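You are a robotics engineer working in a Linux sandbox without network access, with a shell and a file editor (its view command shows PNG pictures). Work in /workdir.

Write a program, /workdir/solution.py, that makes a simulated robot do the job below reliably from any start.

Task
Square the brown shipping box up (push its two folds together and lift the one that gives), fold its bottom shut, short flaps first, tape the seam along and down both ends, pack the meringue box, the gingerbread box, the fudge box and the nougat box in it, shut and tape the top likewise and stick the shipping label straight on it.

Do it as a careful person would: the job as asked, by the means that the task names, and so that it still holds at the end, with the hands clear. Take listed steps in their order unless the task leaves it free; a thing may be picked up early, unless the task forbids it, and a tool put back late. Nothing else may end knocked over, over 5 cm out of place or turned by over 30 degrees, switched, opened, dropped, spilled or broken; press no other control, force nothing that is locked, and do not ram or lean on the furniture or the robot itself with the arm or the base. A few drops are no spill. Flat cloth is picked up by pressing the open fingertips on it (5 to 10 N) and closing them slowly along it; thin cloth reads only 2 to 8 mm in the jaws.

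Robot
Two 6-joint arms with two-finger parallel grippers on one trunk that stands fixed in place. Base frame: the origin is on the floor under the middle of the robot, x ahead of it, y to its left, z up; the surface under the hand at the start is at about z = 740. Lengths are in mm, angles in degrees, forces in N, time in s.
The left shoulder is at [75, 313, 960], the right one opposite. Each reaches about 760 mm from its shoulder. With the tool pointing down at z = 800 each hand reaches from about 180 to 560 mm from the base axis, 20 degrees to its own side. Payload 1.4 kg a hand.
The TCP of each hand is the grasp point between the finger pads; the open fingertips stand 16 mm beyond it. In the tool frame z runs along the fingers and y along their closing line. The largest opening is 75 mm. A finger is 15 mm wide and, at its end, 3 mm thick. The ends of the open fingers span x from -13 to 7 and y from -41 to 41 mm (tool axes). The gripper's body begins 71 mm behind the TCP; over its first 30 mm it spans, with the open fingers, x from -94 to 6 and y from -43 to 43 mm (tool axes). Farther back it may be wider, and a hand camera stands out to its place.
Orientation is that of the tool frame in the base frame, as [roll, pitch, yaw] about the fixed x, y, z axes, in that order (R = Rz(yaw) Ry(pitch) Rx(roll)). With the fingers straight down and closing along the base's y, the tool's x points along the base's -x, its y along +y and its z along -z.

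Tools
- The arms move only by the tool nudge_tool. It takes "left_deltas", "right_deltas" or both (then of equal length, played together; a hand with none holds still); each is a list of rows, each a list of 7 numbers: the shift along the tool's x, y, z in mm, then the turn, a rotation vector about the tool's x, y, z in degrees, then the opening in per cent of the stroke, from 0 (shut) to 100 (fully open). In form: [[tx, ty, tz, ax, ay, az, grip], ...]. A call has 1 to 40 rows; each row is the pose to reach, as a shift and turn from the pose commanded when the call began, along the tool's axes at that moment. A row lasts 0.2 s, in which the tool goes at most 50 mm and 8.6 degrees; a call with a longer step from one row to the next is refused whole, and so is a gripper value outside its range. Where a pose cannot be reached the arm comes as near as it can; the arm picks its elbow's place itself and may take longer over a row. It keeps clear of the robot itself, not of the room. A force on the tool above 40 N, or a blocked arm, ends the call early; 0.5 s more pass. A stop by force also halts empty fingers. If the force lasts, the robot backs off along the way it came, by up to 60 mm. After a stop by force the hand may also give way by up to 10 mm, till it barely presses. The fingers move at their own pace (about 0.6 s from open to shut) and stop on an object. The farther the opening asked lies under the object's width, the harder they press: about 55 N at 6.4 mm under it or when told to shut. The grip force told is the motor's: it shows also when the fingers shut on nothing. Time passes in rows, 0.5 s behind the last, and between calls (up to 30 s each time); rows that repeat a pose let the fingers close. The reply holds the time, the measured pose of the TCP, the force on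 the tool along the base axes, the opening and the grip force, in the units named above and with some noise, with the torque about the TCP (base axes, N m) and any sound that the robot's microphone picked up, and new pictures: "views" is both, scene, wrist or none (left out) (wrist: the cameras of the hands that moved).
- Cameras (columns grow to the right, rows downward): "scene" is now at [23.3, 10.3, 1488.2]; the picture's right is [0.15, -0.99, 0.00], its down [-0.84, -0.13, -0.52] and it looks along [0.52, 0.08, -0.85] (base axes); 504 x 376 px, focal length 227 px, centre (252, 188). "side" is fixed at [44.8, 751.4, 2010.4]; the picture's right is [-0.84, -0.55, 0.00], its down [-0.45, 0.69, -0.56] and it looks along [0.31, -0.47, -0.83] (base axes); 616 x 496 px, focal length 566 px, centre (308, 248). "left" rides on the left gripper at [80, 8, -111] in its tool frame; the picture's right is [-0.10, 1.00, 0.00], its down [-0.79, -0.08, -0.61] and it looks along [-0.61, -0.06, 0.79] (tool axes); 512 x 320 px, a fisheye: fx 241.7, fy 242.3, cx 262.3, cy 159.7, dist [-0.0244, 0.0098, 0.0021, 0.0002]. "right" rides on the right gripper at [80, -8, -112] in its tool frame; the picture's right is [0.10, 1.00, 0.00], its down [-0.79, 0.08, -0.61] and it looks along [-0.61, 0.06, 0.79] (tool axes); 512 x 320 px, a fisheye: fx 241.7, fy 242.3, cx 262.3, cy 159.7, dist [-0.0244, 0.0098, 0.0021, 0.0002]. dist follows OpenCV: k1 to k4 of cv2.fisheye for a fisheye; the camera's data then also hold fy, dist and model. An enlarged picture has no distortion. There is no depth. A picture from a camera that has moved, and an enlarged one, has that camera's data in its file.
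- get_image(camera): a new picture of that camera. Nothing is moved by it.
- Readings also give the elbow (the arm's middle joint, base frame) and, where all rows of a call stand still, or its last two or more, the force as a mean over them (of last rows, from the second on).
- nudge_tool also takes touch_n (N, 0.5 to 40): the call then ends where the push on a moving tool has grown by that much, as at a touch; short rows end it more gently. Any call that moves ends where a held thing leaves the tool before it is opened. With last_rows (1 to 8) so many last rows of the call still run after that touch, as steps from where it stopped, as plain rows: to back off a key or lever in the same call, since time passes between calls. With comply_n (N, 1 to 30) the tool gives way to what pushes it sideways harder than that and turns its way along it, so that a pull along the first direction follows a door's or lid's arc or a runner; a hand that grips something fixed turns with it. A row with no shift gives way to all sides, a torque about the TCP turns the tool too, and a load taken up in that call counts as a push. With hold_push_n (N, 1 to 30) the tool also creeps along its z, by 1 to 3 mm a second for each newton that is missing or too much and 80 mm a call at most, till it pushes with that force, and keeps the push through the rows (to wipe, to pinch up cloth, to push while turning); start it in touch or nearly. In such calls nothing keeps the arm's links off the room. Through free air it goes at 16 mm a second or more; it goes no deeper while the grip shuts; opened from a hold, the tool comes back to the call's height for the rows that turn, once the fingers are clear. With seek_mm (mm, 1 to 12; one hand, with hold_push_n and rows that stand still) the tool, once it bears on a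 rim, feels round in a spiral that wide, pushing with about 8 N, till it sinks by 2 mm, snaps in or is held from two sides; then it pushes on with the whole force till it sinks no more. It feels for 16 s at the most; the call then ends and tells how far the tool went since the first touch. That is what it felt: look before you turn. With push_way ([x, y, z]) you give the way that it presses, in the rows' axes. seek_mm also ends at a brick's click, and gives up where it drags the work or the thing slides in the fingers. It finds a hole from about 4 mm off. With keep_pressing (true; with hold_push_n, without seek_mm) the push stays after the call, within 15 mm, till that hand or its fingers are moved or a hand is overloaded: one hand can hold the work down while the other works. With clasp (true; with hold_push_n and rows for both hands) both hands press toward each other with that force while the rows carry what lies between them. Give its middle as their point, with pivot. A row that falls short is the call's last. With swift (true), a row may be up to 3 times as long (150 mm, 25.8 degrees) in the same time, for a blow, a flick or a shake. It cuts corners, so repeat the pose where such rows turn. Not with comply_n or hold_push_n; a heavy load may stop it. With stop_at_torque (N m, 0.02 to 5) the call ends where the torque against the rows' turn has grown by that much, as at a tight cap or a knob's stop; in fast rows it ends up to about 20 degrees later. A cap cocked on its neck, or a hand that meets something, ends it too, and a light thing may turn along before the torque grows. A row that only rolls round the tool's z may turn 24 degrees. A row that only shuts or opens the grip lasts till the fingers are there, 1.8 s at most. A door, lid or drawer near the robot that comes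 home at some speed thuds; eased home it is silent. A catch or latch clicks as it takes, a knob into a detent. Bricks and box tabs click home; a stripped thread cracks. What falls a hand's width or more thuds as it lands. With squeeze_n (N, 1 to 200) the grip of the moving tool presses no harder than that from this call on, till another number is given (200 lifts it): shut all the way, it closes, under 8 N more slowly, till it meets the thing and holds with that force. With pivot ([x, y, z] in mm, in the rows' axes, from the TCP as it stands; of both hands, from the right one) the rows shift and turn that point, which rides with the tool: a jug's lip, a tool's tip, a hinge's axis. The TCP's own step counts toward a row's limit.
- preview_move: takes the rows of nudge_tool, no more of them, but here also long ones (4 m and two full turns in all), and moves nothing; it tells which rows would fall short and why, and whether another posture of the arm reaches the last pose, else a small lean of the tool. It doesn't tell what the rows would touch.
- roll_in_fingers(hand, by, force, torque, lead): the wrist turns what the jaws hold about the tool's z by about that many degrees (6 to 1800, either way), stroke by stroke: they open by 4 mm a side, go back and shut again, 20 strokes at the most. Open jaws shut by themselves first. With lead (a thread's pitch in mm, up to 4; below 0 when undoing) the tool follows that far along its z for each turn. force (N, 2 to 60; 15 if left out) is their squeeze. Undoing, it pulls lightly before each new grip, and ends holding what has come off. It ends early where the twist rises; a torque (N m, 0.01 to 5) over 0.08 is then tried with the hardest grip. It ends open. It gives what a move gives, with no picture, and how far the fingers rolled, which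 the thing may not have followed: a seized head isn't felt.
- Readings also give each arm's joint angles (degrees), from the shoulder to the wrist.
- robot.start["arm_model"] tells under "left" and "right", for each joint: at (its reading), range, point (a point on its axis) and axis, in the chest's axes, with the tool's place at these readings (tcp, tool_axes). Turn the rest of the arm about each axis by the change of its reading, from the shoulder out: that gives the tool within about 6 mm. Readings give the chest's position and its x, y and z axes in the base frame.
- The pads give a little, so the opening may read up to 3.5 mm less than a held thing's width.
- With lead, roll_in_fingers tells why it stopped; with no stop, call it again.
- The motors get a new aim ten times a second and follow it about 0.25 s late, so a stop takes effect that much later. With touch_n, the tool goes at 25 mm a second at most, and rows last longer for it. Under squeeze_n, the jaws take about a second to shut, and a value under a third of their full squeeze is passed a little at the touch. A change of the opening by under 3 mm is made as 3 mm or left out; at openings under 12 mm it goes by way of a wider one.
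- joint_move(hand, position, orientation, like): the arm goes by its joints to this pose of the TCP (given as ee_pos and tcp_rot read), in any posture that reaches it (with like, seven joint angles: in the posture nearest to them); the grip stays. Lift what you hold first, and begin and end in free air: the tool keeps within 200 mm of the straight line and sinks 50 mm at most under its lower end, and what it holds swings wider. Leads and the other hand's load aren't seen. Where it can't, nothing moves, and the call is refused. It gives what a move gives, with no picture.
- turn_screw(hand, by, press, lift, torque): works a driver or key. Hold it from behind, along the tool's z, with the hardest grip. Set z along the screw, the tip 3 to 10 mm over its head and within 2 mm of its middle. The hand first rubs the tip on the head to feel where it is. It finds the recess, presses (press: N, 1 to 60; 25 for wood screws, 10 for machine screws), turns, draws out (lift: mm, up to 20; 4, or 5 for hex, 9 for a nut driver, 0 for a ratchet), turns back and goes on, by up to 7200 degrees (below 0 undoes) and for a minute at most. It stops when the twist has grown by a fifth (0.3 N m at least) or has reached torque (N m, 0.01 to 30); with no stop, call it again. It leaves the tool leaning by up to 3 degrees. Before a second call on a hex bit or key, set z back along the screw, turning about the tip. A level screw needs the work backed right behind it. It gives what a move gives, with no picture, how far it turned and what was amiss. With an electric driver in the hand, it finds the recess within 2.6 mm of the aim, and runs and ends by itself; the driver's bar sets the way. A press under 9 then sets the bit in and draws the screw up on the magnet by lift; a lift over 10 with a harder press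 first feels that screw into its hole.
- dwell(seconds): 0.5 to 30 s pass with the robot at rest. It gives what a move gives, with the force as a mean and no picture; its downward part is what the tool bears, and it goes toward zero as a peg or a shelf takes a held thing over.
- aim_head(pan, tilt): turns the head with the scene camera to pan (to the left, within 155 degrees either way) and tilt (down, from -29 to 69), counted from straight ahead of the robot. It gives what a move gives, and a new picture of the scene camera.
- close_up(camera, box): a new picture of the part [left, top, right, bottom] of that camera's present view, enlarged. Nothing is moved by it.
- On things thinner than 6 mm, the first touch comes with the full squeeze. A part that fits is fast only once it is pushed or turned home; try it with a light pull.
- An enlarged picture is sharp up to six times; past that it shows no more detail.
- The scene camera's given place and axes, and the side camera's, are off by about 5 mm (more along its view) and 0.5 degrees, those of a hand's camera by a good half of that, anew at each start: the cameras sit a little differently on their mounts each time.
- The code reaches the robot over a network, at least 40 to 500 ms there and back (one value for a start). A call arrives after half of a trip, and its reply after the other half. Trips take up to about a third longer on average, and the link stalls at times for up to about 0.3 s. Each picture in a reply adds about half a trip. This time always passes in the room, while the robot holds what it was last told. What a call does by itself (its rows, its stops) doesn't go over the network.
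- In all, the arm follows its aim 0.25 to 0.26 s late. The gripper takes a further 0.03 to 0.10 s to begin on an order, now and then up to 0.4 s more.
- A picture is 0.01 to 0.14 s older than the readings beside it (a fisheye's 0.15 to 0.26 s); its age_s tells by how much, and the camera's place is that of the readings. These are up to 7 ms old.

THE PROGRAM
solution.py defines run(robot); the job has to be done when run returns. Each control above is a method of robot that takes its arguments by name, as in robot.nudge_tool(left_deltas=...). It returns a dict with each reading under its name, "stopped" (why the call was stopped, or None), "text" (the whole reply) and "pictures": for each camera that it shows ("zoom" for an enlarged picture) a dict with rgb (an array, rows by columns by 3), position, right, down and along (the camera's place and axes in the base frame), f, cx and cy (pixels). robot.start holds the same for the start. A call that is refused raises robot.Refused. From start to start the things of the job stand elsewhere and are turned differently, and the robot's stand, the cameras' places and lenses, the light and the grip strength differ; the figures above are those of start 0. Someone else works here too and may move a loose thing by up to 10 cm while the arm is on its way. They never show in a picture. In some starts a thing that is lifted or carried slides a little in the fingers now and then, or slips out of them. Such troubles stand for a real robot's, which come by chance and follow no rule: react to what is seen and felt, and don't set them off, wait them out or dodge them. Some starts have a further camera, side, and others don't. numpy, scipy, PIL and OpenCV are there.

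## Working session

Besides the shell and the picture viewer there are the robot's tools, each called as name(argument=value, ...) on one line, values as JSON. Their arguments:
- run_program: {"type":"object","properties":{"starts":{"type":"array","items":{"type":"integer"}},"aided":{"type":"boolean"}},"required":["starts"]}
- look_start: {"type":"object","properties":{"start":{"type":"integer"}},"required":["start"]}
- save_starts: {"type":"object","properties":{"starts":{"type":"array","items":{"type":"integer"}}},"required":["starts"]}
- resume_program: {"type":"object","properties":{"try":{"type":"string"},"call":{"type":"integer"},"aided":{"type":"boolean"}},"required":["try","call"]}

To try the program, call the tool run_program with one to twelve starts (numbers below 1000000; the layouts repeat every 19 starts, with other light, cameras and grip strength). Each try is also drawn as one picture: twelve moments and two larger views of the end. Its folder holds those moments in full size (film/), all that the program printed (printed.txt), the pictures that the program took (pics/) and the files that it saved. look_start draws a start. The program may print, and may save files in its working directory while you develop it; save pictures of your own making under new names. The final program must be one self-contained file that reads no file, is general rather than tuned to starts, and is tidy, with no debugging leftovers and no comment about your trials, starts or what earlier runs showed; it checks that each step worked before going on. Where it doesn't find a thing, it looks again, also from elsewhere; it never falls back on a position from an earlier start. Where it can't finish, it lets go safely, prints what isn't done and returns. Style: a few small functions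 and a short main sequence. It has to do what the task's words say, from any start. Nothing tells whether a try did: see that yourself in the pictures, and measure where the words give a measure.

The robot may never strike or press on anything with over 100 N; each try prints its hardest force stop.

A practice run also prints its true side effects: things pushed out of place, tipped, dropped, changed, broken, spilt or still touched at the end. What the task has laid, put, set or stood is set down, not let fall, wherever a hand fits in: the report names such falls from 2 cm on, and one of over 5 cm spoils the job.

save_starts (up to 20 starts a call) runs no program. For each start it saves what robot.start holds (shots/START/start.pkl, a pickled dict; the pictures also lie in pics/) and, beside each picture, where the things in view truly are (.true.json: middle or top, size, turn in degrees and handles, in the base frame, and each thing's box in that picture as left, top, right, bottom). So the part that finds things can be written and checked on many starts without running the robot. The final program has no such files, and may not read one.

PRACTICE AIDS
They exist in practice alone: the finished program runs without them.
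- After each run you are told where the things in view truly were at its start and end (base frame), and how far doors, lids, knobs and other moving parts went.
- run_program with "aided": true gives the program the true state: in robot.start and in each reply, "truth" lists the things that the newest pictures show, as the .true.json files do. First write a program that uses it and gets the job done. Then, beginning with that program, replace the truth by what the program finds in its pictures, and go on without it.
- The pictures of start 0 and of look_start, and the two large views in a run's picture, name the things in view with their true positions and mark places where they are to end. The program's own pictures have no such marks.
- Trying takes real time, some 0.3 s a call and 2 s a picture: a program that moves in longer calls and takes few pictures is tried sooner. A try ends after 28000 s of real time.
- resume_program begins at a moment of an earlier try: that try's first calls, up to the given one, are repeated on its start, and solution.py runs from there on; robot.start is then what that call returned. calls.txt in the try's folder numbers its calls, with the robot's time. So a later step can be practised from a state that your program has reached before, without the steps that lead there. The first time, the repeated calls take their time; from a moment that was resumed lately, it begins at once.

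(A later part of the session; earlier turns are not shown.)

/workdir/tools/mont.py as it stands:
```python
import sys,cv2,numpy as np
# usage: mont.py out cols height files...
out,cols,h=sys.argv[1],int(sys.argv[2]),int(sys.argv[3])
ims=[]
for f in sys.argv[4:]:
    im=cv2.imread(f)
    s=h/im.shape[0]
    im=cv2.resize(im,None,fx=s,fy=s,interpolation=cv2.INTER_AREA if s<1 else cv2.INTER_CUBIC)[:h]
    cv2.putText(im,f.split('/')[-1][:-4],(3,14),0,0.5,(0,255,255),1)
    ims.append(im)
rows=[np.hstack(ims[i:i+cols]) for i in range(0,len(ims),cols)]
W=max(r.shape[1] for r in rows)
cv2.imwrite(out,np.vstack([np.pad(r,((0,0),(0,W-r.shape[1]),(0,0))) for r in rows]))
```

View /workdir/view/a.png

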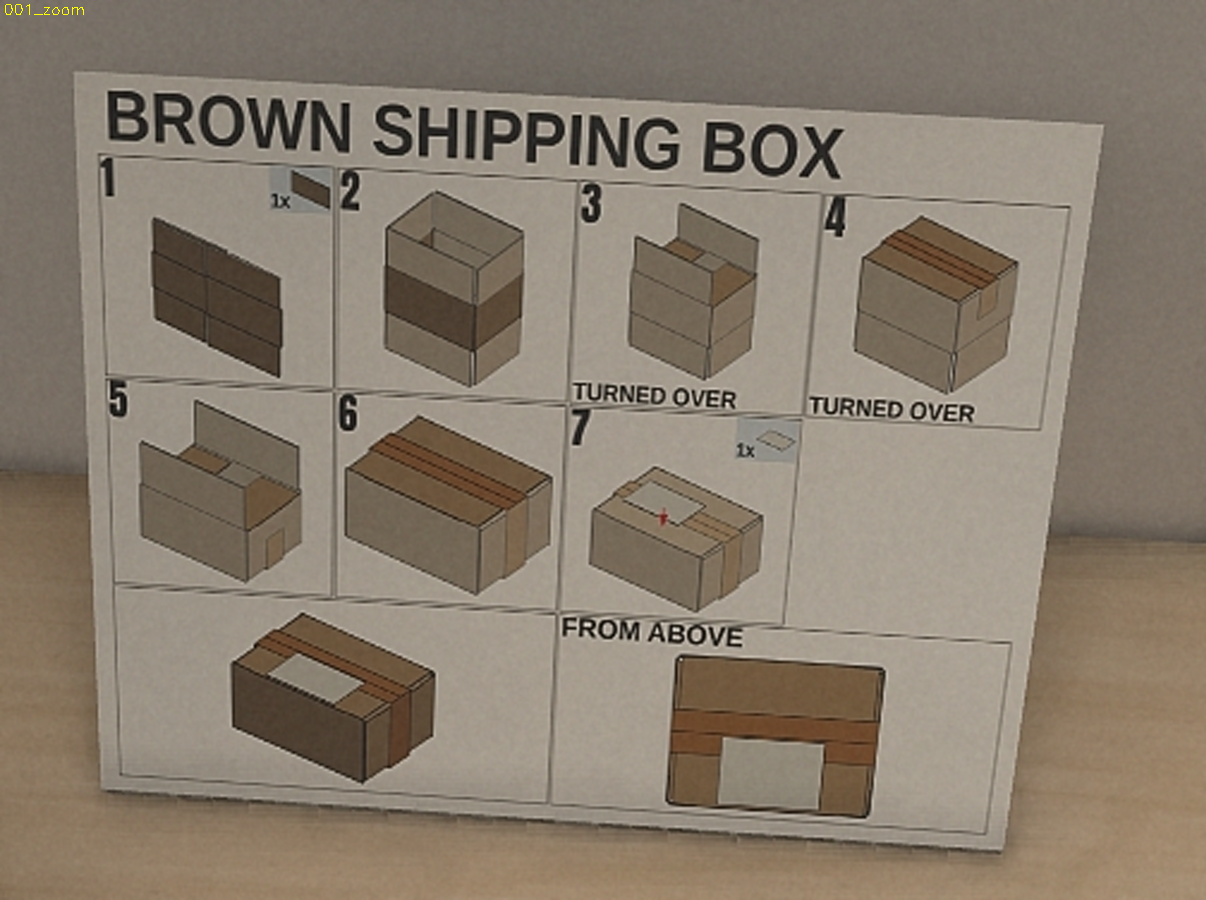

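View /workdir/view/b.png

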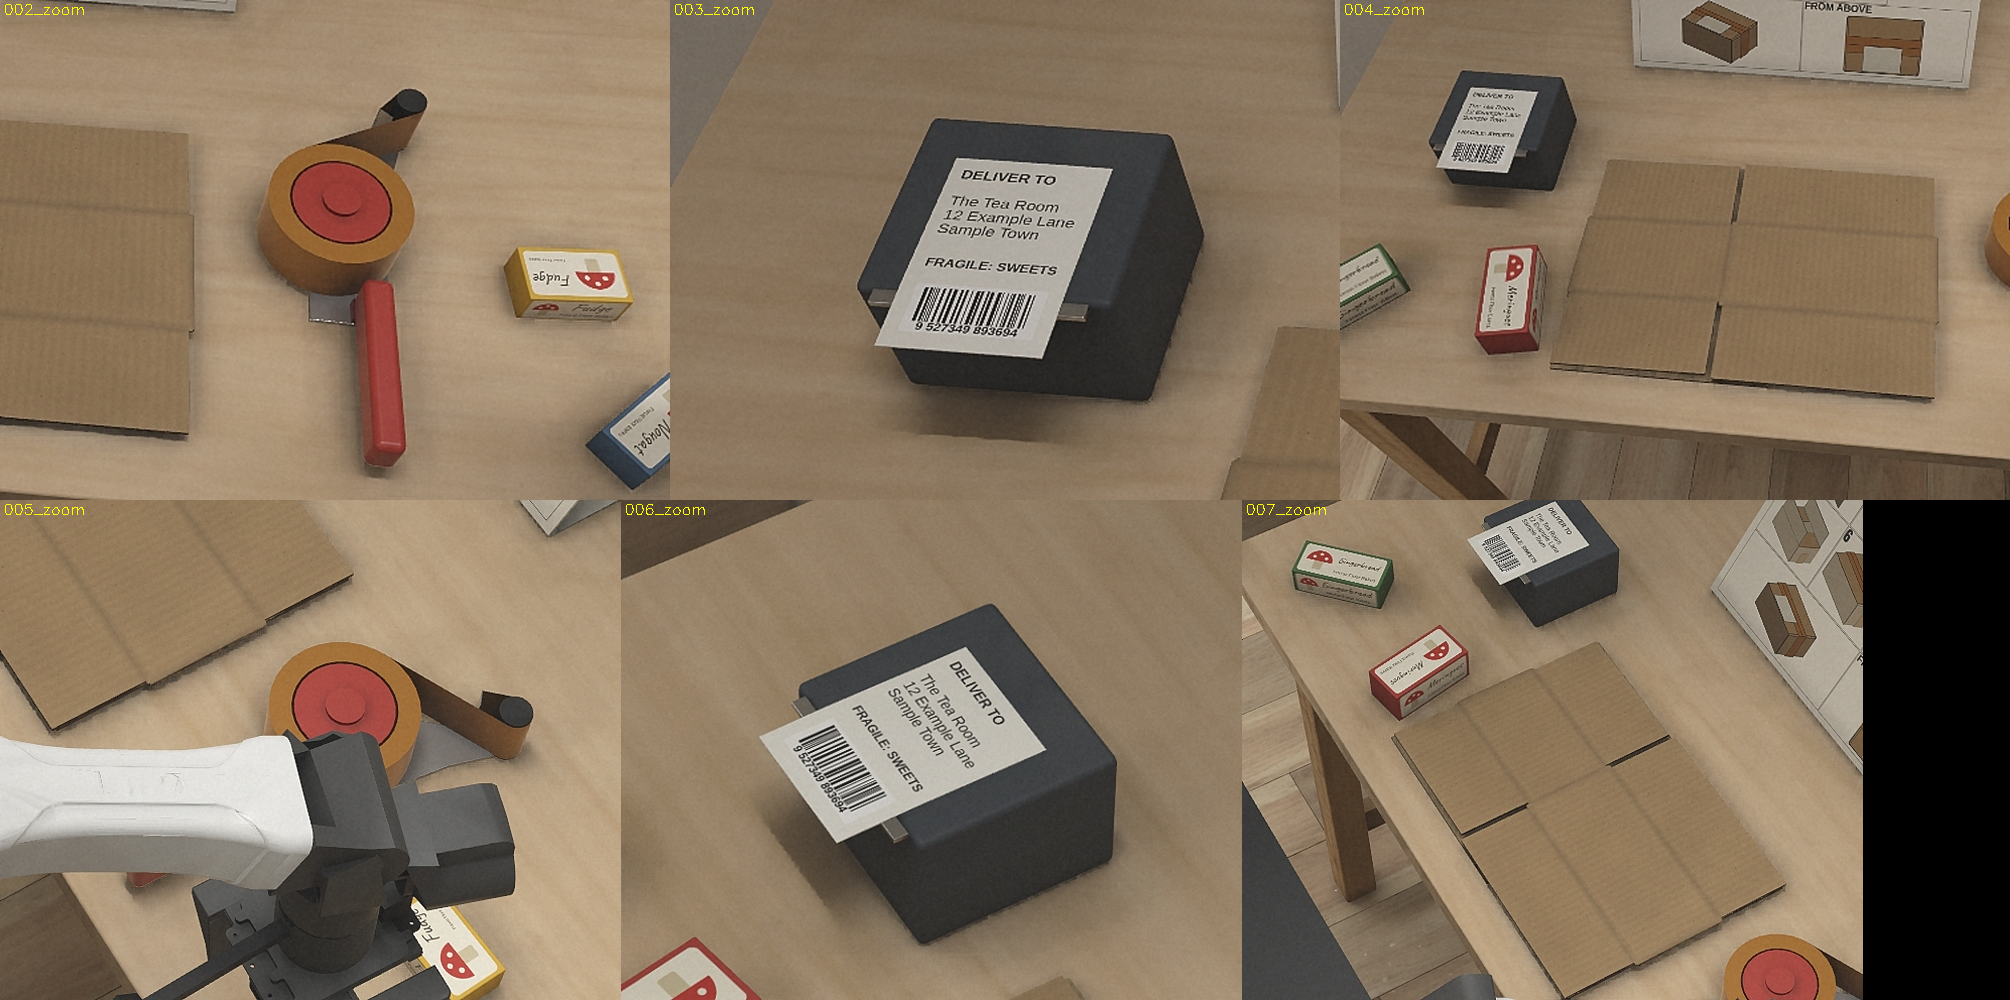

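```bash
cd /workdir; cat > solution.py <<'E'
import numpy as np, cv2, os, sys, time
from scipy.spatial.transform import Rotation as Rot
def rpy(R): return Rot.from_matrix(R).as_euler('xyz',degrees=True).tolist()
def ori(z,x):
    z=np.array(z,float);z/=np.linalg.norm(z);x=np.array(x,float);x-=z*(x@z);x/=np.linalg.norm(x)
    return np.c_[x,np.cross(z,x),z]
def run(robot):
    print(os.getcwd(), os.listdir('.'), os.path.exists('/workdir/tools/mont.py'), sys.version, cv2.__version__)
    print([m for m in dir(robot) if m[0]!='_'])
    r=robot.preview_move(right_deltas=[[0,0,50,0,0,0,100],[-900,0,50,0,0,0,100]]); print({k:v for k,v in r.items() if k not in('truth',)})
    r=robot.nudge_tool(right_deltas=[[0,0,-20,0,0,0,100]]); print(r['text']); print(r.keys())
    for p,z,x in (([420,-330,900],[0,0,-1],[0,-1,0]),([560,-330,860],[0,0,-1],[0,-1,0]),([560,-90,860],[0,0,-1],[0,1,0]),([440,-90,860],[0,0,-1],[0,1,0])):
        try:
            r=robot.joint_move(hand='right',position=p,orientation=rpy(ori(z,x)))
            print(r['text'])
        except robot.Refused as e: print('REF',e); continue
        robot.get_image(camera='right')
    robot.close_up(camera='side',box=[300,130,440,240])
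E
```

```text
(no output)
```

run_program(starts=[1])

```text
start 1: the program ran to its end; ended at 10 s after 10 calls; force stops 0; side effects: none; picture: runs/003_start1/film.png
truly, at the start (base frame, mm): meringue box middle [409.0, 337.0, 761.0], turned -169.0 degrees; brown shipping box inside top [433.0, 180.0, 823.0], turned -90.0 degrees; gingerbread box middle [401.0, 509.0, 757.0], turned -46.0 degrees; fudge box middle [491.0, -370.0, 755.0], turned 93.0 degrees; nougat box middle [379.0, -408.0, 754.0], turned 130.0 degrees; shipping label middle [583.0, 400.0, 815.0], turned -90.0 degrees; short toadstool stem middle [448.0, -570.0, 777.0], turned -90.0 degrees; tall toadstool stem middle [498.0, -620.0, 788.0], turned -90.0 degrees; chocolate fir middle [548.0, -570.0, 795.0], turned -90.0 degrees; red tape gun middle [486.0, -204.0, 769.0], turned -2.0 degrees; short toadstool stem middle [448.0, -670.0, 777.0], turned -90.0 degrees; chocolate fir middle [548.0, -620.0, 795.0], turned -90.0 degrees; cake pillar middle [598.0, -570.0, 801.0], turned -90.0 degrees; drying block middle [523.0, -645.0, 754.0], turned -90.0 degrees; chocolate fir middle [548.0, -670.0, 795.0], turned -90.0 degrees; cake pillar middle [598.0, -620.0, 801.0], turned -90.0 degrees
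truly, at the end (base frame, mm): meringue box middle [409.0, 337.0, 761.0], turned -169.0 degrees; brown shipping box inside top [433.0, 180.0, 823.0], turned -90.0 degrees; gingerbread box middle [401.0, 509.0, 757.0], turned -46.0 degrees; fudge box middle [491.0, -370.0, 755.0], turned 93.0 degrees; nougat box middle [379.0, -408.0, 754.0], turned 130.0 degrees; shipping label middle [583.0, 400.0, 815.0], turned -90.0 degrees; brown shipping box back wall middle [478.0, 20.0, 751.0], turned to 178.0 degrees (shut 90.0, open 0.0); brown shipping box back bottom flap middle [387.0, 20.0, 751.0], turned to 0.0 degrees (shut 90.0, open 0.0); red tape gun middle [486.0, -204.0, 769.0], turned -2.0 degrees; brown shipping box back top flap middle [569.0, 20.0, 751.0], turned to 0.0 degrees (shut 90.0, open 0.0); brown shipping box front bottom flap middle [387.0, 180.0, 742.0], turned to 0.0 degrees (shut 90.0, open 0.0); brown shipping box left wall middle [478.0, 210.0, 748.0], turned to 2.0 degrees (shut 90.0, open 0.0); brown shipping box front top flap middle [569.0, 180.0, 742.0], turned to 0.0 degrees (shut 90.0, open 0.0); brown shipping box left bottom flap middle [391.0, 210.0, 748.0], turned to 0.0 degrees (shut 90.0, open 0.0); brown shipping box left top flap middle [566.0, 210.0, 748.0], turned to 0.0 degrees (shut 90.0, open 0.0); packing leaflet middle [857.0, 80.0, 873.0], turned -90.0 degrees
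truly, parts that move: brown shipping box right bottom flap turns from 90 (shut) to 0 (open) degrees: -0 at the start, -0 to -0 on the way, -0 at the end; brown shipping box right wall turns from 90 (shut) to 0 (open) degrees: 2 at the start, 2 to 2 on the way, 2 at the end; brown shipping box right top flap turns from 90 (shut) to 0 (open) degrees: -0 at the start, -0 to -0 on the way, -0 at the end; brown shipping box back wall turns from 90 (shut) to 0 (open) degrees: 178 at the start, 178 to 178 on the way, 178 at the end; brown shipping box back bottom flap turns from 90 (shut) to 0 (open) degrees: 0 at the start, 0 to 0 on the way, 0 at the end; brown shipping box back top flap turns from 90 (shut) to 0 (open) degrees: 0 at the start, 0 to 0 on the way, 0 at the end; brown shipping box front bottom flap turns from 90 (shut) to 0 (open) degrees: 0 at the start, 0 to 0 on the way, 0 at the end; brown shipping box left wall turns from 90 (shut) to 0 (open) degrees: 2 at the start, 2 to 2 on the way, 2 at the end
ue', 'left_opening', 'left_gripper_force', 'left_joint angles', 'left_elbow', 'right_ee_pos', 'right_tcp_rot', 'right_force', 'right_wrist_torque', 'right_opening', 'right_gripper_force', 'right_joint angles', 'right_elbow', "right joints allow a turn about the tool's z of", 'chest position', 'chest axes', 'head pan, tilt', 'pictures'])
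time: 2.8
left_ee_pos: [246.8, 596.6, 955.1]
left_tcp_rot: [178.9, 0.2, -179.0]
left_force: [0.8, -0.5, -0.4]
left_wrist_torque: [0.01, -0.04, -0.03]
left_opening: 75.0
left_gripper_force: 0.0
left_joint angles: [-51.9, 22.4, 0.0, 83.4, 73.3, 90.6, -51.0]
left_elbow: [134.1, 395.1, 1203.9]
right_ee_pos: [407.2, -330.1, 900.5]
right_tcp_rot: [178.5, -0.1, -95.0]
right_force: [-5.1, 0.5, -0.6]
right_wrist_torque: [-0.02, 0.12, -0.11]
right_opening: 75.0
right_gripper_force: 0.1
right_joint angles: [2.1, 20.9, 0.0, 98.0, 62.6, 89.9, -82.8]
right_elbow: [173.9, -295.9, 1207.0]
chest position: [-0.1, -0.1, 960.0]
chest axes: [[1.0, 0.0001, 0.0], [-0.0001, 1.0, 0.0], [0.0, 0.0, 1.0]]
head pan, tilt: [5.1, 55.5]
time: 5.1
left_ee_pos: [246.9, 596.5, 955.1]
left_tcp_rot: [178.9, 0.2, -179.0]
left_force: [0.2, 0.2, 0.5]
left_wrist_torque: [0.03, 0.01, 0.01]
left_opening: 75.0
left_gripper_force: 0.1
left_joint angles: [-51.9, 22.4, 0.0, 83.4, 73.3, 90.6, -51.0]
left_elbow: [134.1, 395.1, 1203.9]
right_ee_pos: [562.0, -326.0, 866.1]
right_tcp_rot: [-178.7, 0.2, -90.4]
right_force: [-13.2, 0.4, -1.7]
right_wrist_torque: [0.02, -0.13, -0.1]
right_opening: 75.0
right_gripper_force: 0.1
right_joint angles: [2.0, 58.4, 0.0, 43.4, 76.8, 89.9, -87.6]
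right_elbow: [305.1, -290.9, 1098.0]
chest position: [-0.1, -0.1, 960.0]
chest axes: [[1.0, 0.0, 0.0], [0.0, 1.0, 0.0], [0.0, 0.0, 1.0]]
head pan, tilt: [5.1, 55.5]
REF it found no way there; nothing moved
time: 8.3
left_ee_pos: [246.9, 596.5, 955.1]
left_tcp_rot: [178.9, 0.2, -179.0]
left_force: [0.5, 0.6, -0.5]
left_wrist_torque: [0.01, 0.03, 0.05]
left_opening: 75.0
left_gripper_force: 0.2
left_joint angles: [-51.9, 22.4, 0.0, 83.4, 73.3, 90.6, -51.0]
left_elbow: [134.1, 395.1, 1203.9]
right_ee_pos: [434.8, -92.2, 852.3]
right_tcp_rot: [-178.1, 0.1, 93.9]
right_force: [8.8, 4.0, -0.9]
right_wrist_torque: [0.02, 0.08, 0.09]
right_opening: 75.0
right_gripper_force: 0.1
right_joint angles: [23.2, 37.1, 0.0, 84.6, 60.1, 89.5, 109.3]
right_elbow: [225.0, -229.0, 1170.1]
chest position: [-0.1, -0.1, 960.0]
chest axes: [[1.0, 0.0, 0.0], [0.0, 1.0, 0.0], [0.0, 0.0, 1.0]]
head pan, tilt: [5.1, 55.5]
```

```bash
cd /workdir; head -30 runs/003_start1/printed.txt | cut -c1-900; cat runs/003_start1/calls.txt; ls runs/003_start1/pics/*.png; python3 tools/mont.py view/a.png 2 480 runs/003_start1/pics/00[1-9]*.png
```

```text
/workdir/runs/003_start1 ['.link', 'solution.py', 'printed.txt', 'pics'] True 3.13.15 (main, Aug  5 2026, 12:25:43) [GCC 15.3.0] 4.12.0
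['Refused', 'start']
{'stopped': None, 'text': 'right hand would fall short: row 2 (row 2: joint 4 at its end (1 is at the shoulder); short by 701.0 mm and 0.0 degrees; no clear posture reaches the last pose from here)', 'right hand would fall short': 'row 2 (row 2: joint 4 at its end (1 is at the shoulder); short by 701.0 mm and 0.0 degrees; no clear posture reaches the last pose from here)', 'pictures': {}}
time: 1.3
left_ee_pos: [247.0, 596.4, 955.1]
left_tcp_rot: [178.9, 0.2, -179.1]
left_force: [-0.6, 0.3, -0.4]
left_wrist_torque: [0.01, 0.01, 0.01]
left_opening: 75.0
left_gripper_force: 0.0
left_joint angles: [-51.9, 22.4, 0.0, 83.4, 73.3, 90.6, -50.9]
left_elbow: [134.1, 395.1, 1203.9]
right_ee_pos: [302.5, -394.2, 968.3]
right_tcp_rot: [179.8, -0.8, 179.0]
right_force: [-2.4, 0.1, -3.4]
right_wrist_torque: [-0.04, -0.13, -0.02]
right_opening: 75.0
right_gripper_force: 0.0
right_joint angles: [-18.3, 7.3, 0.0, 99.6, 74.0, 90.0, -17.4]
right_elbow: [111.1, -317.1, 1221.9]
right joints allow a turn about the tool's z of: [140.0, -100.0]
chest position: [-0.1, -0.1, 960.0]
chest axes: [[1.0, 0.0, 0.0], [0.0, 1.0, 0.0], [0.0, 0.0, 1.0]]
head pan, tilt: [5.1, 55.5]
dict_keys(['stopped', 'text', 'time', 'left_ee_pos', 'left_tcp_rot', 'left_force', 'left_wrist_torque', 'left_opening', 'left_gripper_force', 'left_joint angles', 'left_elbow', 'right_ee_pos', 'right_tcp_rot', 'right_force', 'right_wrist_torque', 'right_opening', 'right_gripper_force', 'right_joint angles', 'right_elbow', "right joints allow a turn about the tool's z of", 'chest position', 'chest axes', 'head pan, tilt', 'pictures'])
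time: 2.8
left_ee_pos: [246.8, 596.6, 955.1]
left_tcp_rot: [178.9, 0.2, -179.0]
left_force: [0.8, -0.5, -0.4]
left_wrist_torque: [0.01, -0.04, -0.03]
1 0.3 s preview_move
2 1.3 s nudge_tool
3 2.8 s joint_move
4 3.2 s get_image
5 5.1 s joint_move
6 5.4 s get_image
7 8.3 s joint_move
8 8.6 s get_image
9 9.2 s close_up
runs/003_start1/pics/000_left.png
runs/003_start1/pics/000_right.png
runs/003_start1/pics/000_scene.png
runs/003_start1/pics/000_side.png
runs/003_start1/pics/004_right.png
runs/003_start1/pics/007_right.png
runs/003_start1/pics/010_right.png
runs/003_start1/pics/011_zoom.png
```

View /workdir/view/a.png

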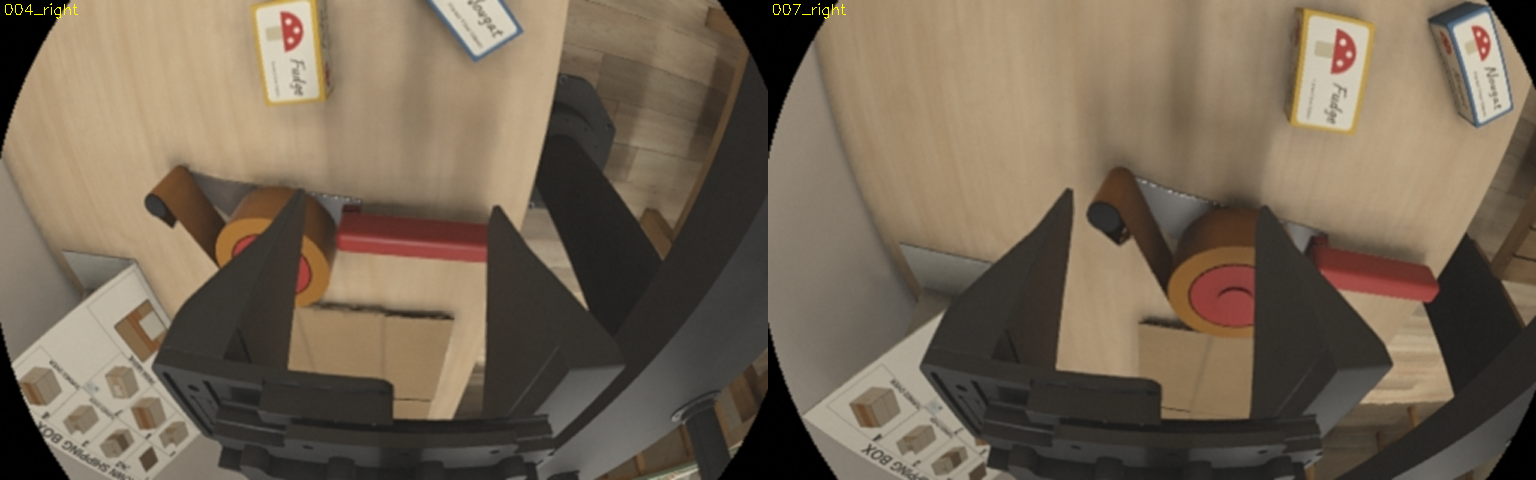

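```bash
cd /workdir; cat > solution.py <<'E'
import numpy as np, cv2, os, sys, time
from scipy.spatial.transform import Rotation as Rot
def rpy(R): return Rot.from_matrix(R).as_euler('xyz',degrees=True).tolist()
def ori(z,x):
    z=np.array(z,float);z/=np.linalg.norm(z);x=np.array(x,float);x-=z*(x@z);x/=np.linalg.norm(x)
    return np.c_[x,np.cross(z,x),z]
def px(p,P):
    d=np.array(P,float)-p['position']
    d=np.array([d@p['right'],d@p['down'],d@p['along']])
    if p.get('model')=='fisheye':
        r=np.hypot(d[0],d[1]);th=np.arctan2(r,d[2])
        return np.array([p['cx'],p['cy']])+p['f']*th*d[:2]/r
    return np.array([p['cx'],p['cy']])+p['f']*d[:2]/d[2]
def zoom(robot,cam,P,w):
    p=robot.get_image(camera=cam)['pictures'][cam]
    u=px(p,P); h=w*p['rgb'].shape[0]/p['rgb'].shape[1]
    try: robot.close_up(camera=cam,box=[int(u[0]-w),int(u[1]-h),int(u[0]+w),int(u[1]+h)])
    except robot.Refused as e: print(e)
def run(robot):
    G=[610,-235,770]
    zoom(robot,'scene',G,25)
    zoom(robot,'side',G,35)
    for p,z,x in (([660,-200,860],[0.3,0,-1],[-1,0,0]),([600,-140,830],[0.3,0,-1],[-0.5,1,0]),([640,-290,830],[0.3,0,-1],[-0.3,-1,0])):
        try:
            r=robot.joint_move(hand='right',position=p,orientation=rpy(ori(z,x)))
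            print(r['right_ee_pos'],r['right_tcp_rot'])
        except robot.Refused as e: print('REF',e); continue
        zoom(robot,'right',G,90)
E
```

```text
(no output)
```

run_program(starts=[1])

```text
start 1: the program ran to its end; ended at 9 s after 11 calls; force stops 0; side effects: none; picture: runs/004_start1/film.png
truly, at the start (base frame, mm): meringue box middle [409.0, 337.0, 761.0], turned -169.0 degrees; brown shipping box inside top [433.0, 180.0, 823.0], turned -90.0 degrees; gingerbread box middle [401.0, 509.0, 757.0], turned -46.0 degrees; fudge box middle [491.0, -370.0, 755.0], turned 93.0 degrees; nougat box middle [379.0, -408.0, 754.0], turned 130.0 degrees; shipping label middle [583.0, 400.0, 815.0], turned -90.0 degrees; short toadstool stem middle [448.0, -570.0, 777.0], turned -90.0 degrees; tall toadstool stem middle [498.0, -620.0, 788.0], turned -90.0 degrees; chocolate fir middle [548.0, -570.0, 795.0], turned -90.0 degrees; red tape gun middle [486.0, -204.0, 769.0], turned -2.0 degrees; short toadstool stem middle [448.0, -670.0, 777.0], turned -90.0 degrees; chocolate fir middle [548.0, -620.0, 795.0], turned -90.0 degrees; cake pillar middle [598.0, -570.0, 801.0], turned -90.0 degrees; drying block middle [523.0, -645.0, 754.0], turned -90.0 degrees; chocolate fir middle [548.0, -670.0, 795.0], turned -90.0 degrees; cake pillar middle [598.0, -620.0, 801.0], turned -90.0 degrees
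truly, at the end (base frame, mm): meringue box middle [409.0, 337.0, 761.0], turned -169.0 degrees; brown shipping box inside top [433.0, 180.0, 823.0], turned -90.0 degrees; gingerbread box middle [401.0, 509.0, 757.0], turned -46.0 degrees; fudge box middle [491.0, -370.0, 755.0], turned 93.0 degrees; nougat box middle [379.0, -408.0, 754.0], turned 130.0 degrees; shipping label middle [583.0, 400.0, 815.0], turned -90.0 degrees; red tape gun middle [486.0, -204.0, 769.0], turned -2.0 degrees; cake pillar middle [598.0, -570.0, 801.0], turned -90.0 degrees; chocolate fir middle [548.0, -570.0, 795.0], turned -90.0 degrees; brown shipping box right top flap middle [565.0, -10.0, 745.0], turned to -0.0 degrees (shut 90.0, open 0.0); brown shipping box back top flap middle [569.0, 20.0, 751.0], turned to 0.0 degrees (shut 90.0, open 0.0); cake pillar middle [598.0, -620.0, 801.0], turned -90.0 degrees; brown shipping box right wall middle [478.0, -10.0, 745.0], turned to 2.0 degrees (shut 90.0, open 0.0); chocolate fir middle [548.0, -620.0, 795.0], turned -90.0 degrees; short toadstool stem middle [448.0, -570.0, 777.0], turned -90.0 degrees; brown shipping box back wall middle [478.0, 20.0, 751.0], turned to 178.0 degrees (shut 90.0, open 0.0)
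truly, parts that move: brown shipping box right top flap turns from 90 (shut) to 0 (open) degrees: -0 at the start, -0 to -0 on the way, -0 at the end; brown shipping box back top flap turns from 90 (shut) to 0 (open) degrees: 0 at the start, 0 to 0 on the way, 0 at the end; brown shipping box right wall turns from 90 (shut) to 0 (open) degrees: 2 at the start, 2 to 2 on the way, 2 at the end; brown shipping box back wall turns from 90 (shut) to 0 (open) degrees: 178 at the start, 178 to 178 on the way, 178 at the end; brown shipping box right bottom flap turns from 90 (shut) to 0 (open) degrees: -0 at the start, -0 to -0 on the way, -0 at the end; brown shipping box back bottom flap turns from 90 (shut) to 0 (open) degrees: 0 at the start, 0 to 0 on the way, 0 at the end; brown shipping box front top flap turns from 90 (shut) to 0 (open) degrees: 0 at the start, 0 to 0 on the way, 0 at the end; brown shipping box left top flap turns from 90 (shut) to 0 (open) degrees: 0 at the start, 0 to 0 on the way, 0 at the end
REF it found no way there; nothing moved
[583.7, -132.8, 833.0] [166.9, 6.6, 120.4]
[635.9, -289.1, 830.7] [-164.0, 4.9, -109.7]
```

```bash
cd /workdir; d=$(ls -d runs/*/ | tail -1); cat $d/printed.txt; python3 tools/mont.py view/a.png 3 420 $d/pics/*zoom.png
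```

```text
REF it found no way there; nothing moved
[583.7, -132.8, 833.0] [166.9, 6.6, 120.4]
[635.9, -289.1, 830.7] [-164.0, 4.9, -109.7]
```

View /workdir/view/a.png

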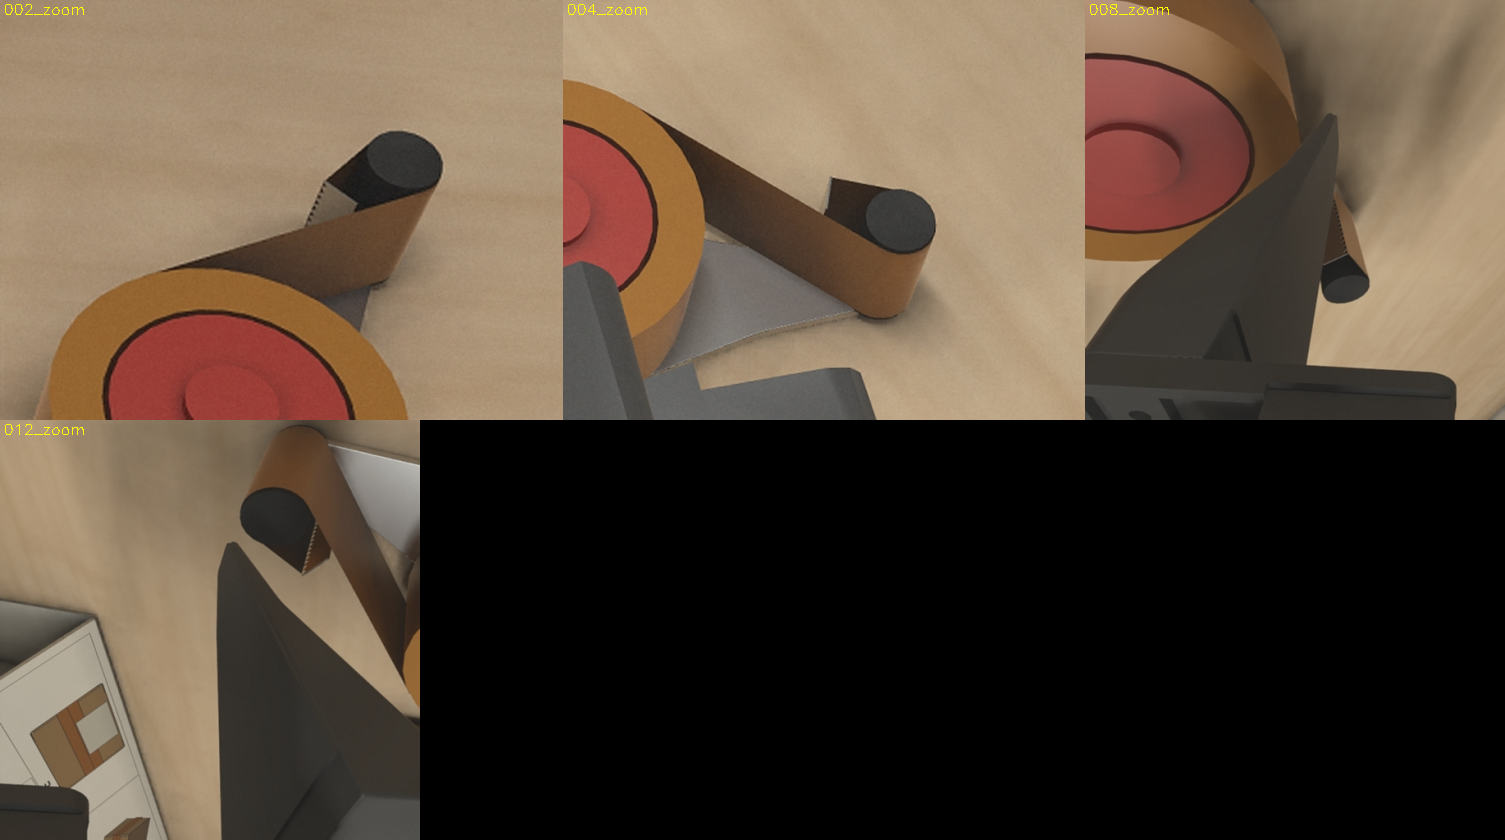

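```bash
cd /workdir; cat > tools/cam.py <<'E'
import json,cv2,numpy as np
def load(f):
    p=json.load(open(f[:-4]+'.json'))
    p={k:(np.array(v) if isinstance(v,list) else v) for k,v in p.items()}
    p['rgb']=cv2.imread(f)[:,:,::-1].copy()
    return p
def proj(p,P):
    d=(np.asarray(P,float)-p['position'])@np.array([p['right'],p['down'],p['along']]).T
    if p.get('model')=='fisheye':
        r=np.hypot(d[...,0],d[...,1])+1e-9;t=np.arctan2(r,d[...,2]);k=p['dist']
        t=t*(1+k[0]*t**2+k[1]*t**4+k[2]*t**6+k[3]*t**8)
        return np.stack([p['cx']+p['f']*t*d[...,0]/r,p['cy']+p['fy']*t*d[...,1]/r],-1)
    return np.stack([p['cx']+p['f']*d[...,0]/d[...,2],p['cy']+p['f']*d[...,1]/d[...,2]],-1)
def ray(p,u,v):
    d=p['right']*(u-p['cx'])/p['f']+p['down']*(v-p['cy'])/p['f']+p['along']
    return d/np.linalg.norm(d)
def hit(p,u,v,z):
    d=ray(p,u,v);return p['position']+d*(z-p['position'][2])/d[2]
def rect(p,x0,x1,y0,y1,z,s=2,grid=20):
    X,Y=np.meshgrid(np.arange(x1,x0,-1/s),np.arange(y1,y0,-1/s),indexing='ij')
    uv=proj(p,np.stack([X,Y,X*0+z],-1)).astype(np.float32)
    im=cv2.remap(p['rgb'],uv[...,0],uv[...,1],cv2.INTER_CUBIC)[:,:,::-1].copy()
    if grid:
        for x in range(int(np.ceil(x0/grid)*grid),int(x1),grid):
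            r=int((x1-x)*s);im[r,::4]=(255,255,0);cv2.putText(im,str(x),(0,r),0,0.35,(255,255,0))
        for y in range(int(np.ceil(y0/grid)*grid),int(y1),grid):
            c=int((y1-y)*s);im[::4,min(c,im.shape[1]-1)]=(255,255,0);cv2.putText(im,str(y),(c,10),0,0.35,(255,255,0))
    return im
E
python3 -c "
import sys;sys.path.insert(0,'tools')
from cam import *
a=load('runs/002_start1/pics/002_zoom.png');b=load('runs/004_start1/pics/004_zoom.png');c=load('runs/004_start1/pics/002_zoom.png')
ims=[rect(p,320,660,-280,-120,z,2.5) for p,z in((a,796),(a,742),(b,796),(c,796))]
cv2.imwrite('view/a.png',np.hstack(ims))
"
```

```text
Traceback (most recent call last):
  File "<string>", line 5, in <module>
    ims=[rect(p,320,660,-280,-120,z,2.5) for p,z in((a,796),(a,742),(b,796),(c,796))]
         ~~~~^^^^^^^^^^^^^^^^^^^^^^^^^^^
  File "/workdir/tools/cam.py", line 25, in rect
    r=int((x1-x)*s);im[r,::4]=(255,255,0);cv2.putText(im,str(x),(0,r),0,0.35,(255,255,0))
                    ~~^^^^^^^
IndexError: index 850 is out of bounds for axis 0 with size 850
```

View /workdir/view/a.png

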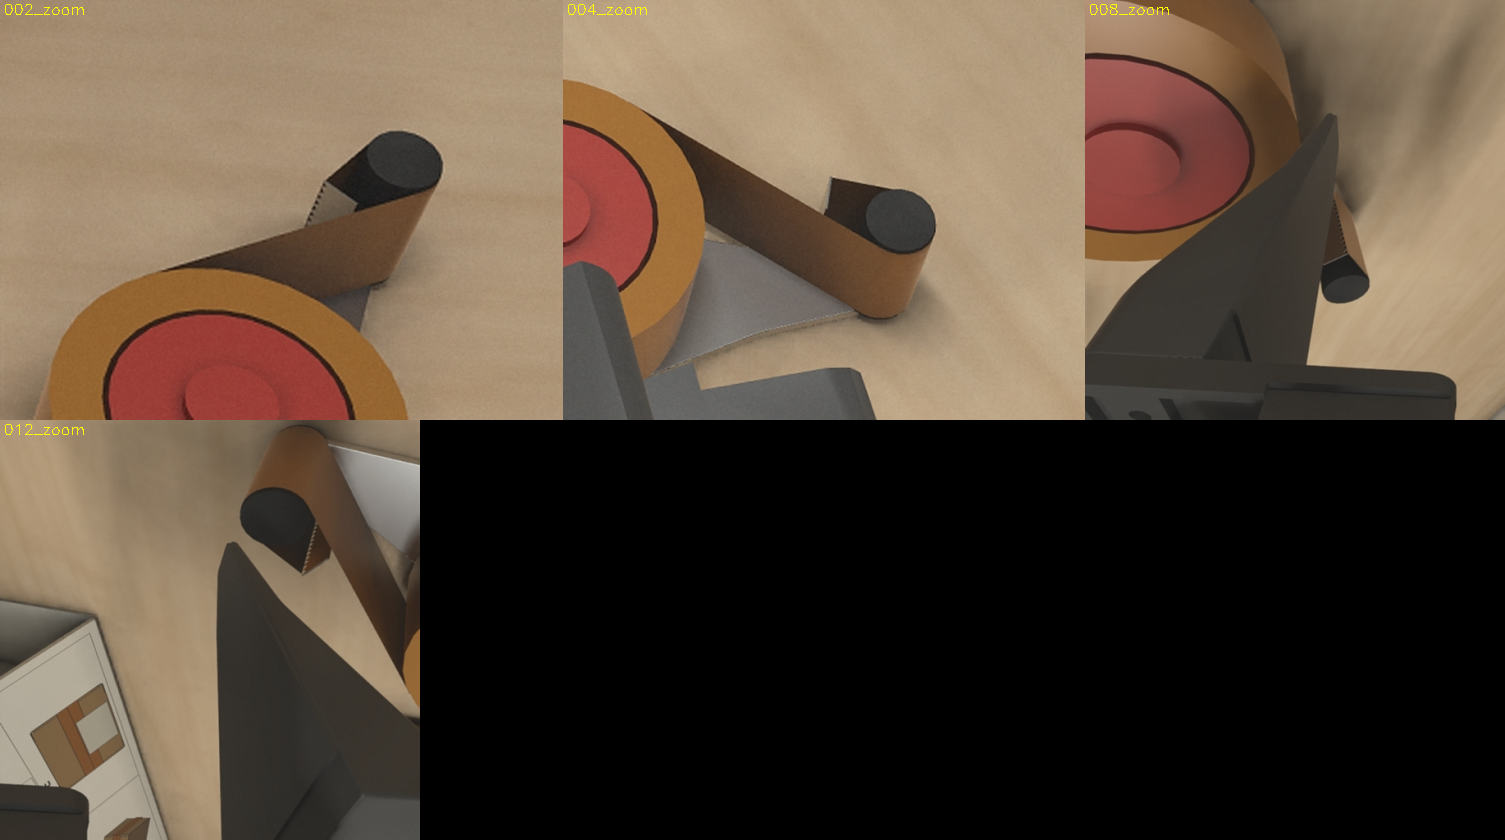

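```bash
cd /workdir; sed -i 's/im\[r,::4\]/im[min(r,im.shape[0]-1),::4]/' tools/cam.py
python3 -c "
import sys;sys.path.insert(0,'tools')
from cam import *
a=load('runs/002_start1/pics/002_zoom.png');b=load('runs/004_start1/pics/004_zoom.png');c=load('runs/004_start1/pics/002_zoom.png')
ims=[rect(p,320,660,-280,-120,z,2.2) for p,z in((a,794),(a,742),(b,794))]
cv2.imwrite('view/b.png',np.hstack(ims))
"
```

```text
(no output)
```

View /workdir/view/b.png

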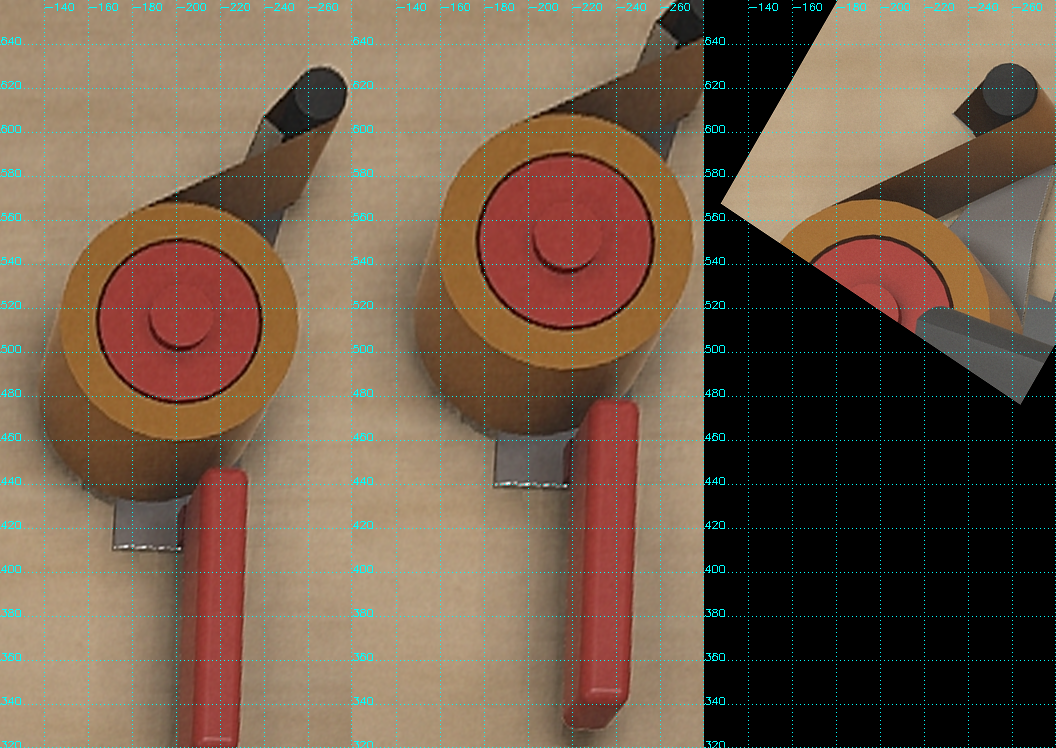

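```bash
cd /workdir; mkdir -p src exp; cat > exp/kin.py <<'E'
import numpy as np, cv2, pickle
from scipy.spatial.transform import Rotation as Rot
np.set_printoptions(precision=1,suppress=True,linewidth=200)
J=[0,1,3,4,5,6]
def rpy(R): return Rot.from_matrix(R).as_euler('xyz',degrees=True).tolist()
def rv(v): return Rot.from_rotvec(v,degrees=True).as_matrix()
def vec(R): return Rot.from_matrix(R).as_rotvec(degrees=True)
def ori(z,x):
    z=np.array(z,float);z/=np.linalg.norm(z);x=np.array(x,float);x-=z*(x@z);x/=np.linalg.norm(x)
    return np.c_[x,np.cross(z,x),z]
def pose(p,R):
    T=np.eye(4);T[:3,:3]=R;T[:3,3]=p;return T
class Kin:
    def __init__(s,start,side):
        m=start['arm_model'][side]; c=np.array(start['chest position'])
        s.q0=np.array(m['at'])[J]; s.lim=np.array(m['range'])[J]
        s.pt=np.array(m['point'])[J]+c; s.ax=np.array(m['axis'])[J]; s.ax/=np.linalg.norm(s.ax,axis=1)[:,None]
        s.T0=pose(np.array(m['tcp'])+c,Rot.from_matrix(np.array(m['tool_axes']).T).as_matrix())
    def fk(s,q,jac=False):
        T=np.eye(4);P=[];A=[]
        for p,a,d in zip(s.pt,s.ax,q-s.q0):
            P.append(T[:3,:3]@p+T[:3,3]);A.append(T[:3,:3]@a)
            R=cv2.Rodrigues(a*np.radians(d))[0];T=T@pose(p-R@p,R)
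        T=T@s.T0
        if not jac: return T
        A=np.array(A);P=np.array(P)
        return T,np.vstack([np.cross(A,T[:3,3]-P).T*np.pi/180,A.T]),P
    def ik(s,T,q,n=30):
        q=np.array(q,float);W=np.array([1,1,1,3,3,3.])
        for i in range(n):
            F,Jm,_=s.fk(q,True)
            e=np.r_[T[:3,3]-F[:3,3],np.degrees(cv2.Rodrigues(T[:3,:3]@F[:3,:3].T)[0][:,0])]*W
            if np.abs(e).max()<0.02: break
            Jm=Jm*W[:,None]
            d=np.linalg.solve(Jm.T@Jm+0.01*np.eye(6),Jm.T@e)
            q=np.clip(q+d*min(1,25/np.abs(d).max()),s.lim[:,0],s.lim[:,1])
        return q,np.abs(e).max()
def read(r,side): return pose(r[side+'_ee_pos'],Rot.from_euler('xyz',r[side+'_tcp_rot'],degrees=True).as_matrix())
def joints(r,side): return np.array(r[side+'_joint angles'])[J]
E
cat > exp/e1.py <<'E'
def run(robot):
    side='right';K=Kin(robot.start,side);log=[]
    T=pose([400,-250,950],ori([0,0,-1],[-1,0,0]))
    r=robot.joint_move(hand=side,position=T[:3,3].tolist(),orientation=rpy(T[:3,:3]))
    q,_=K.ik(T,joints(r,side))
    def go(q1,n=4,**k):
        nonlocal q,T
        rows=[]
        for a in np.linspace(0,1,n+1)[1:]:
            D=np.linalg.inv(T)@K.fk(q+(q1-q)*a);rows.append([*D[:3,3],*vec(D[:3,:3]),100])
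        r=robot.nudge_tool(right_deltas=rows,**k);q=q1.copy();T=K.fk(q)
        qm=joints(r,side);F=K.fk(qm);M=read(r,side)
        print('cmd',q,'err',qm-q,'fk-read',F[:3,3]-M[:3,3],'F',np.array(r[side+'_force']),r['stopped'])
        return r
    go(q,1)
    d=np.array([1,1,1,1,1,1.])
    for s in (5,1,1,0,-1,-1,-1,-1,-1,-1,-1,-1,-1,-1,-5,0,0,10,-10):
        go(q+s*d,max(1,int(abs(s)/2)))
    go(q+10*d,20);go(q-10*d,20)
    r=robot.dwell(seconds=10);print(joints(r,side)-q)
    # touch the table
    for i in range(2):
        T1=pose([400,-330,800],ori([0,0,-1],[-1,0,0]));T1[:3,3]=[560,-330,800]
        r=robot.joint_move(hand=side,position=T1[:3,3].tolist(),orientation=rpy(T1[:3,:3]))
        print(r['right_ee_pos'],r['right_force'])
        r=robot.nudge_tool(right_deltas=[[0,0,5*k,0,0,0,0] for k in range(1,20)],touch_n=[5,2][i]);print(r['text'].split('left_ee')[0],r['right_ee_pos'],r['right_tcp_rot'],r['right_force'],r['stopped'],[k for k in r if k[:4] not in('left','righ')])
        for dz in (0,0,-5,-5,-10,-20):
            r=robot.nudge_tool(right_deltas=[[0,0,dz,0,0,0,0]]);print(r['right_ee_pos'],r['right_tcp_rot'],r['right_force'],r['stopped'])
E
cat exp/kin.py exp/e1.py > solution.py
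```

```text
(no output)
```

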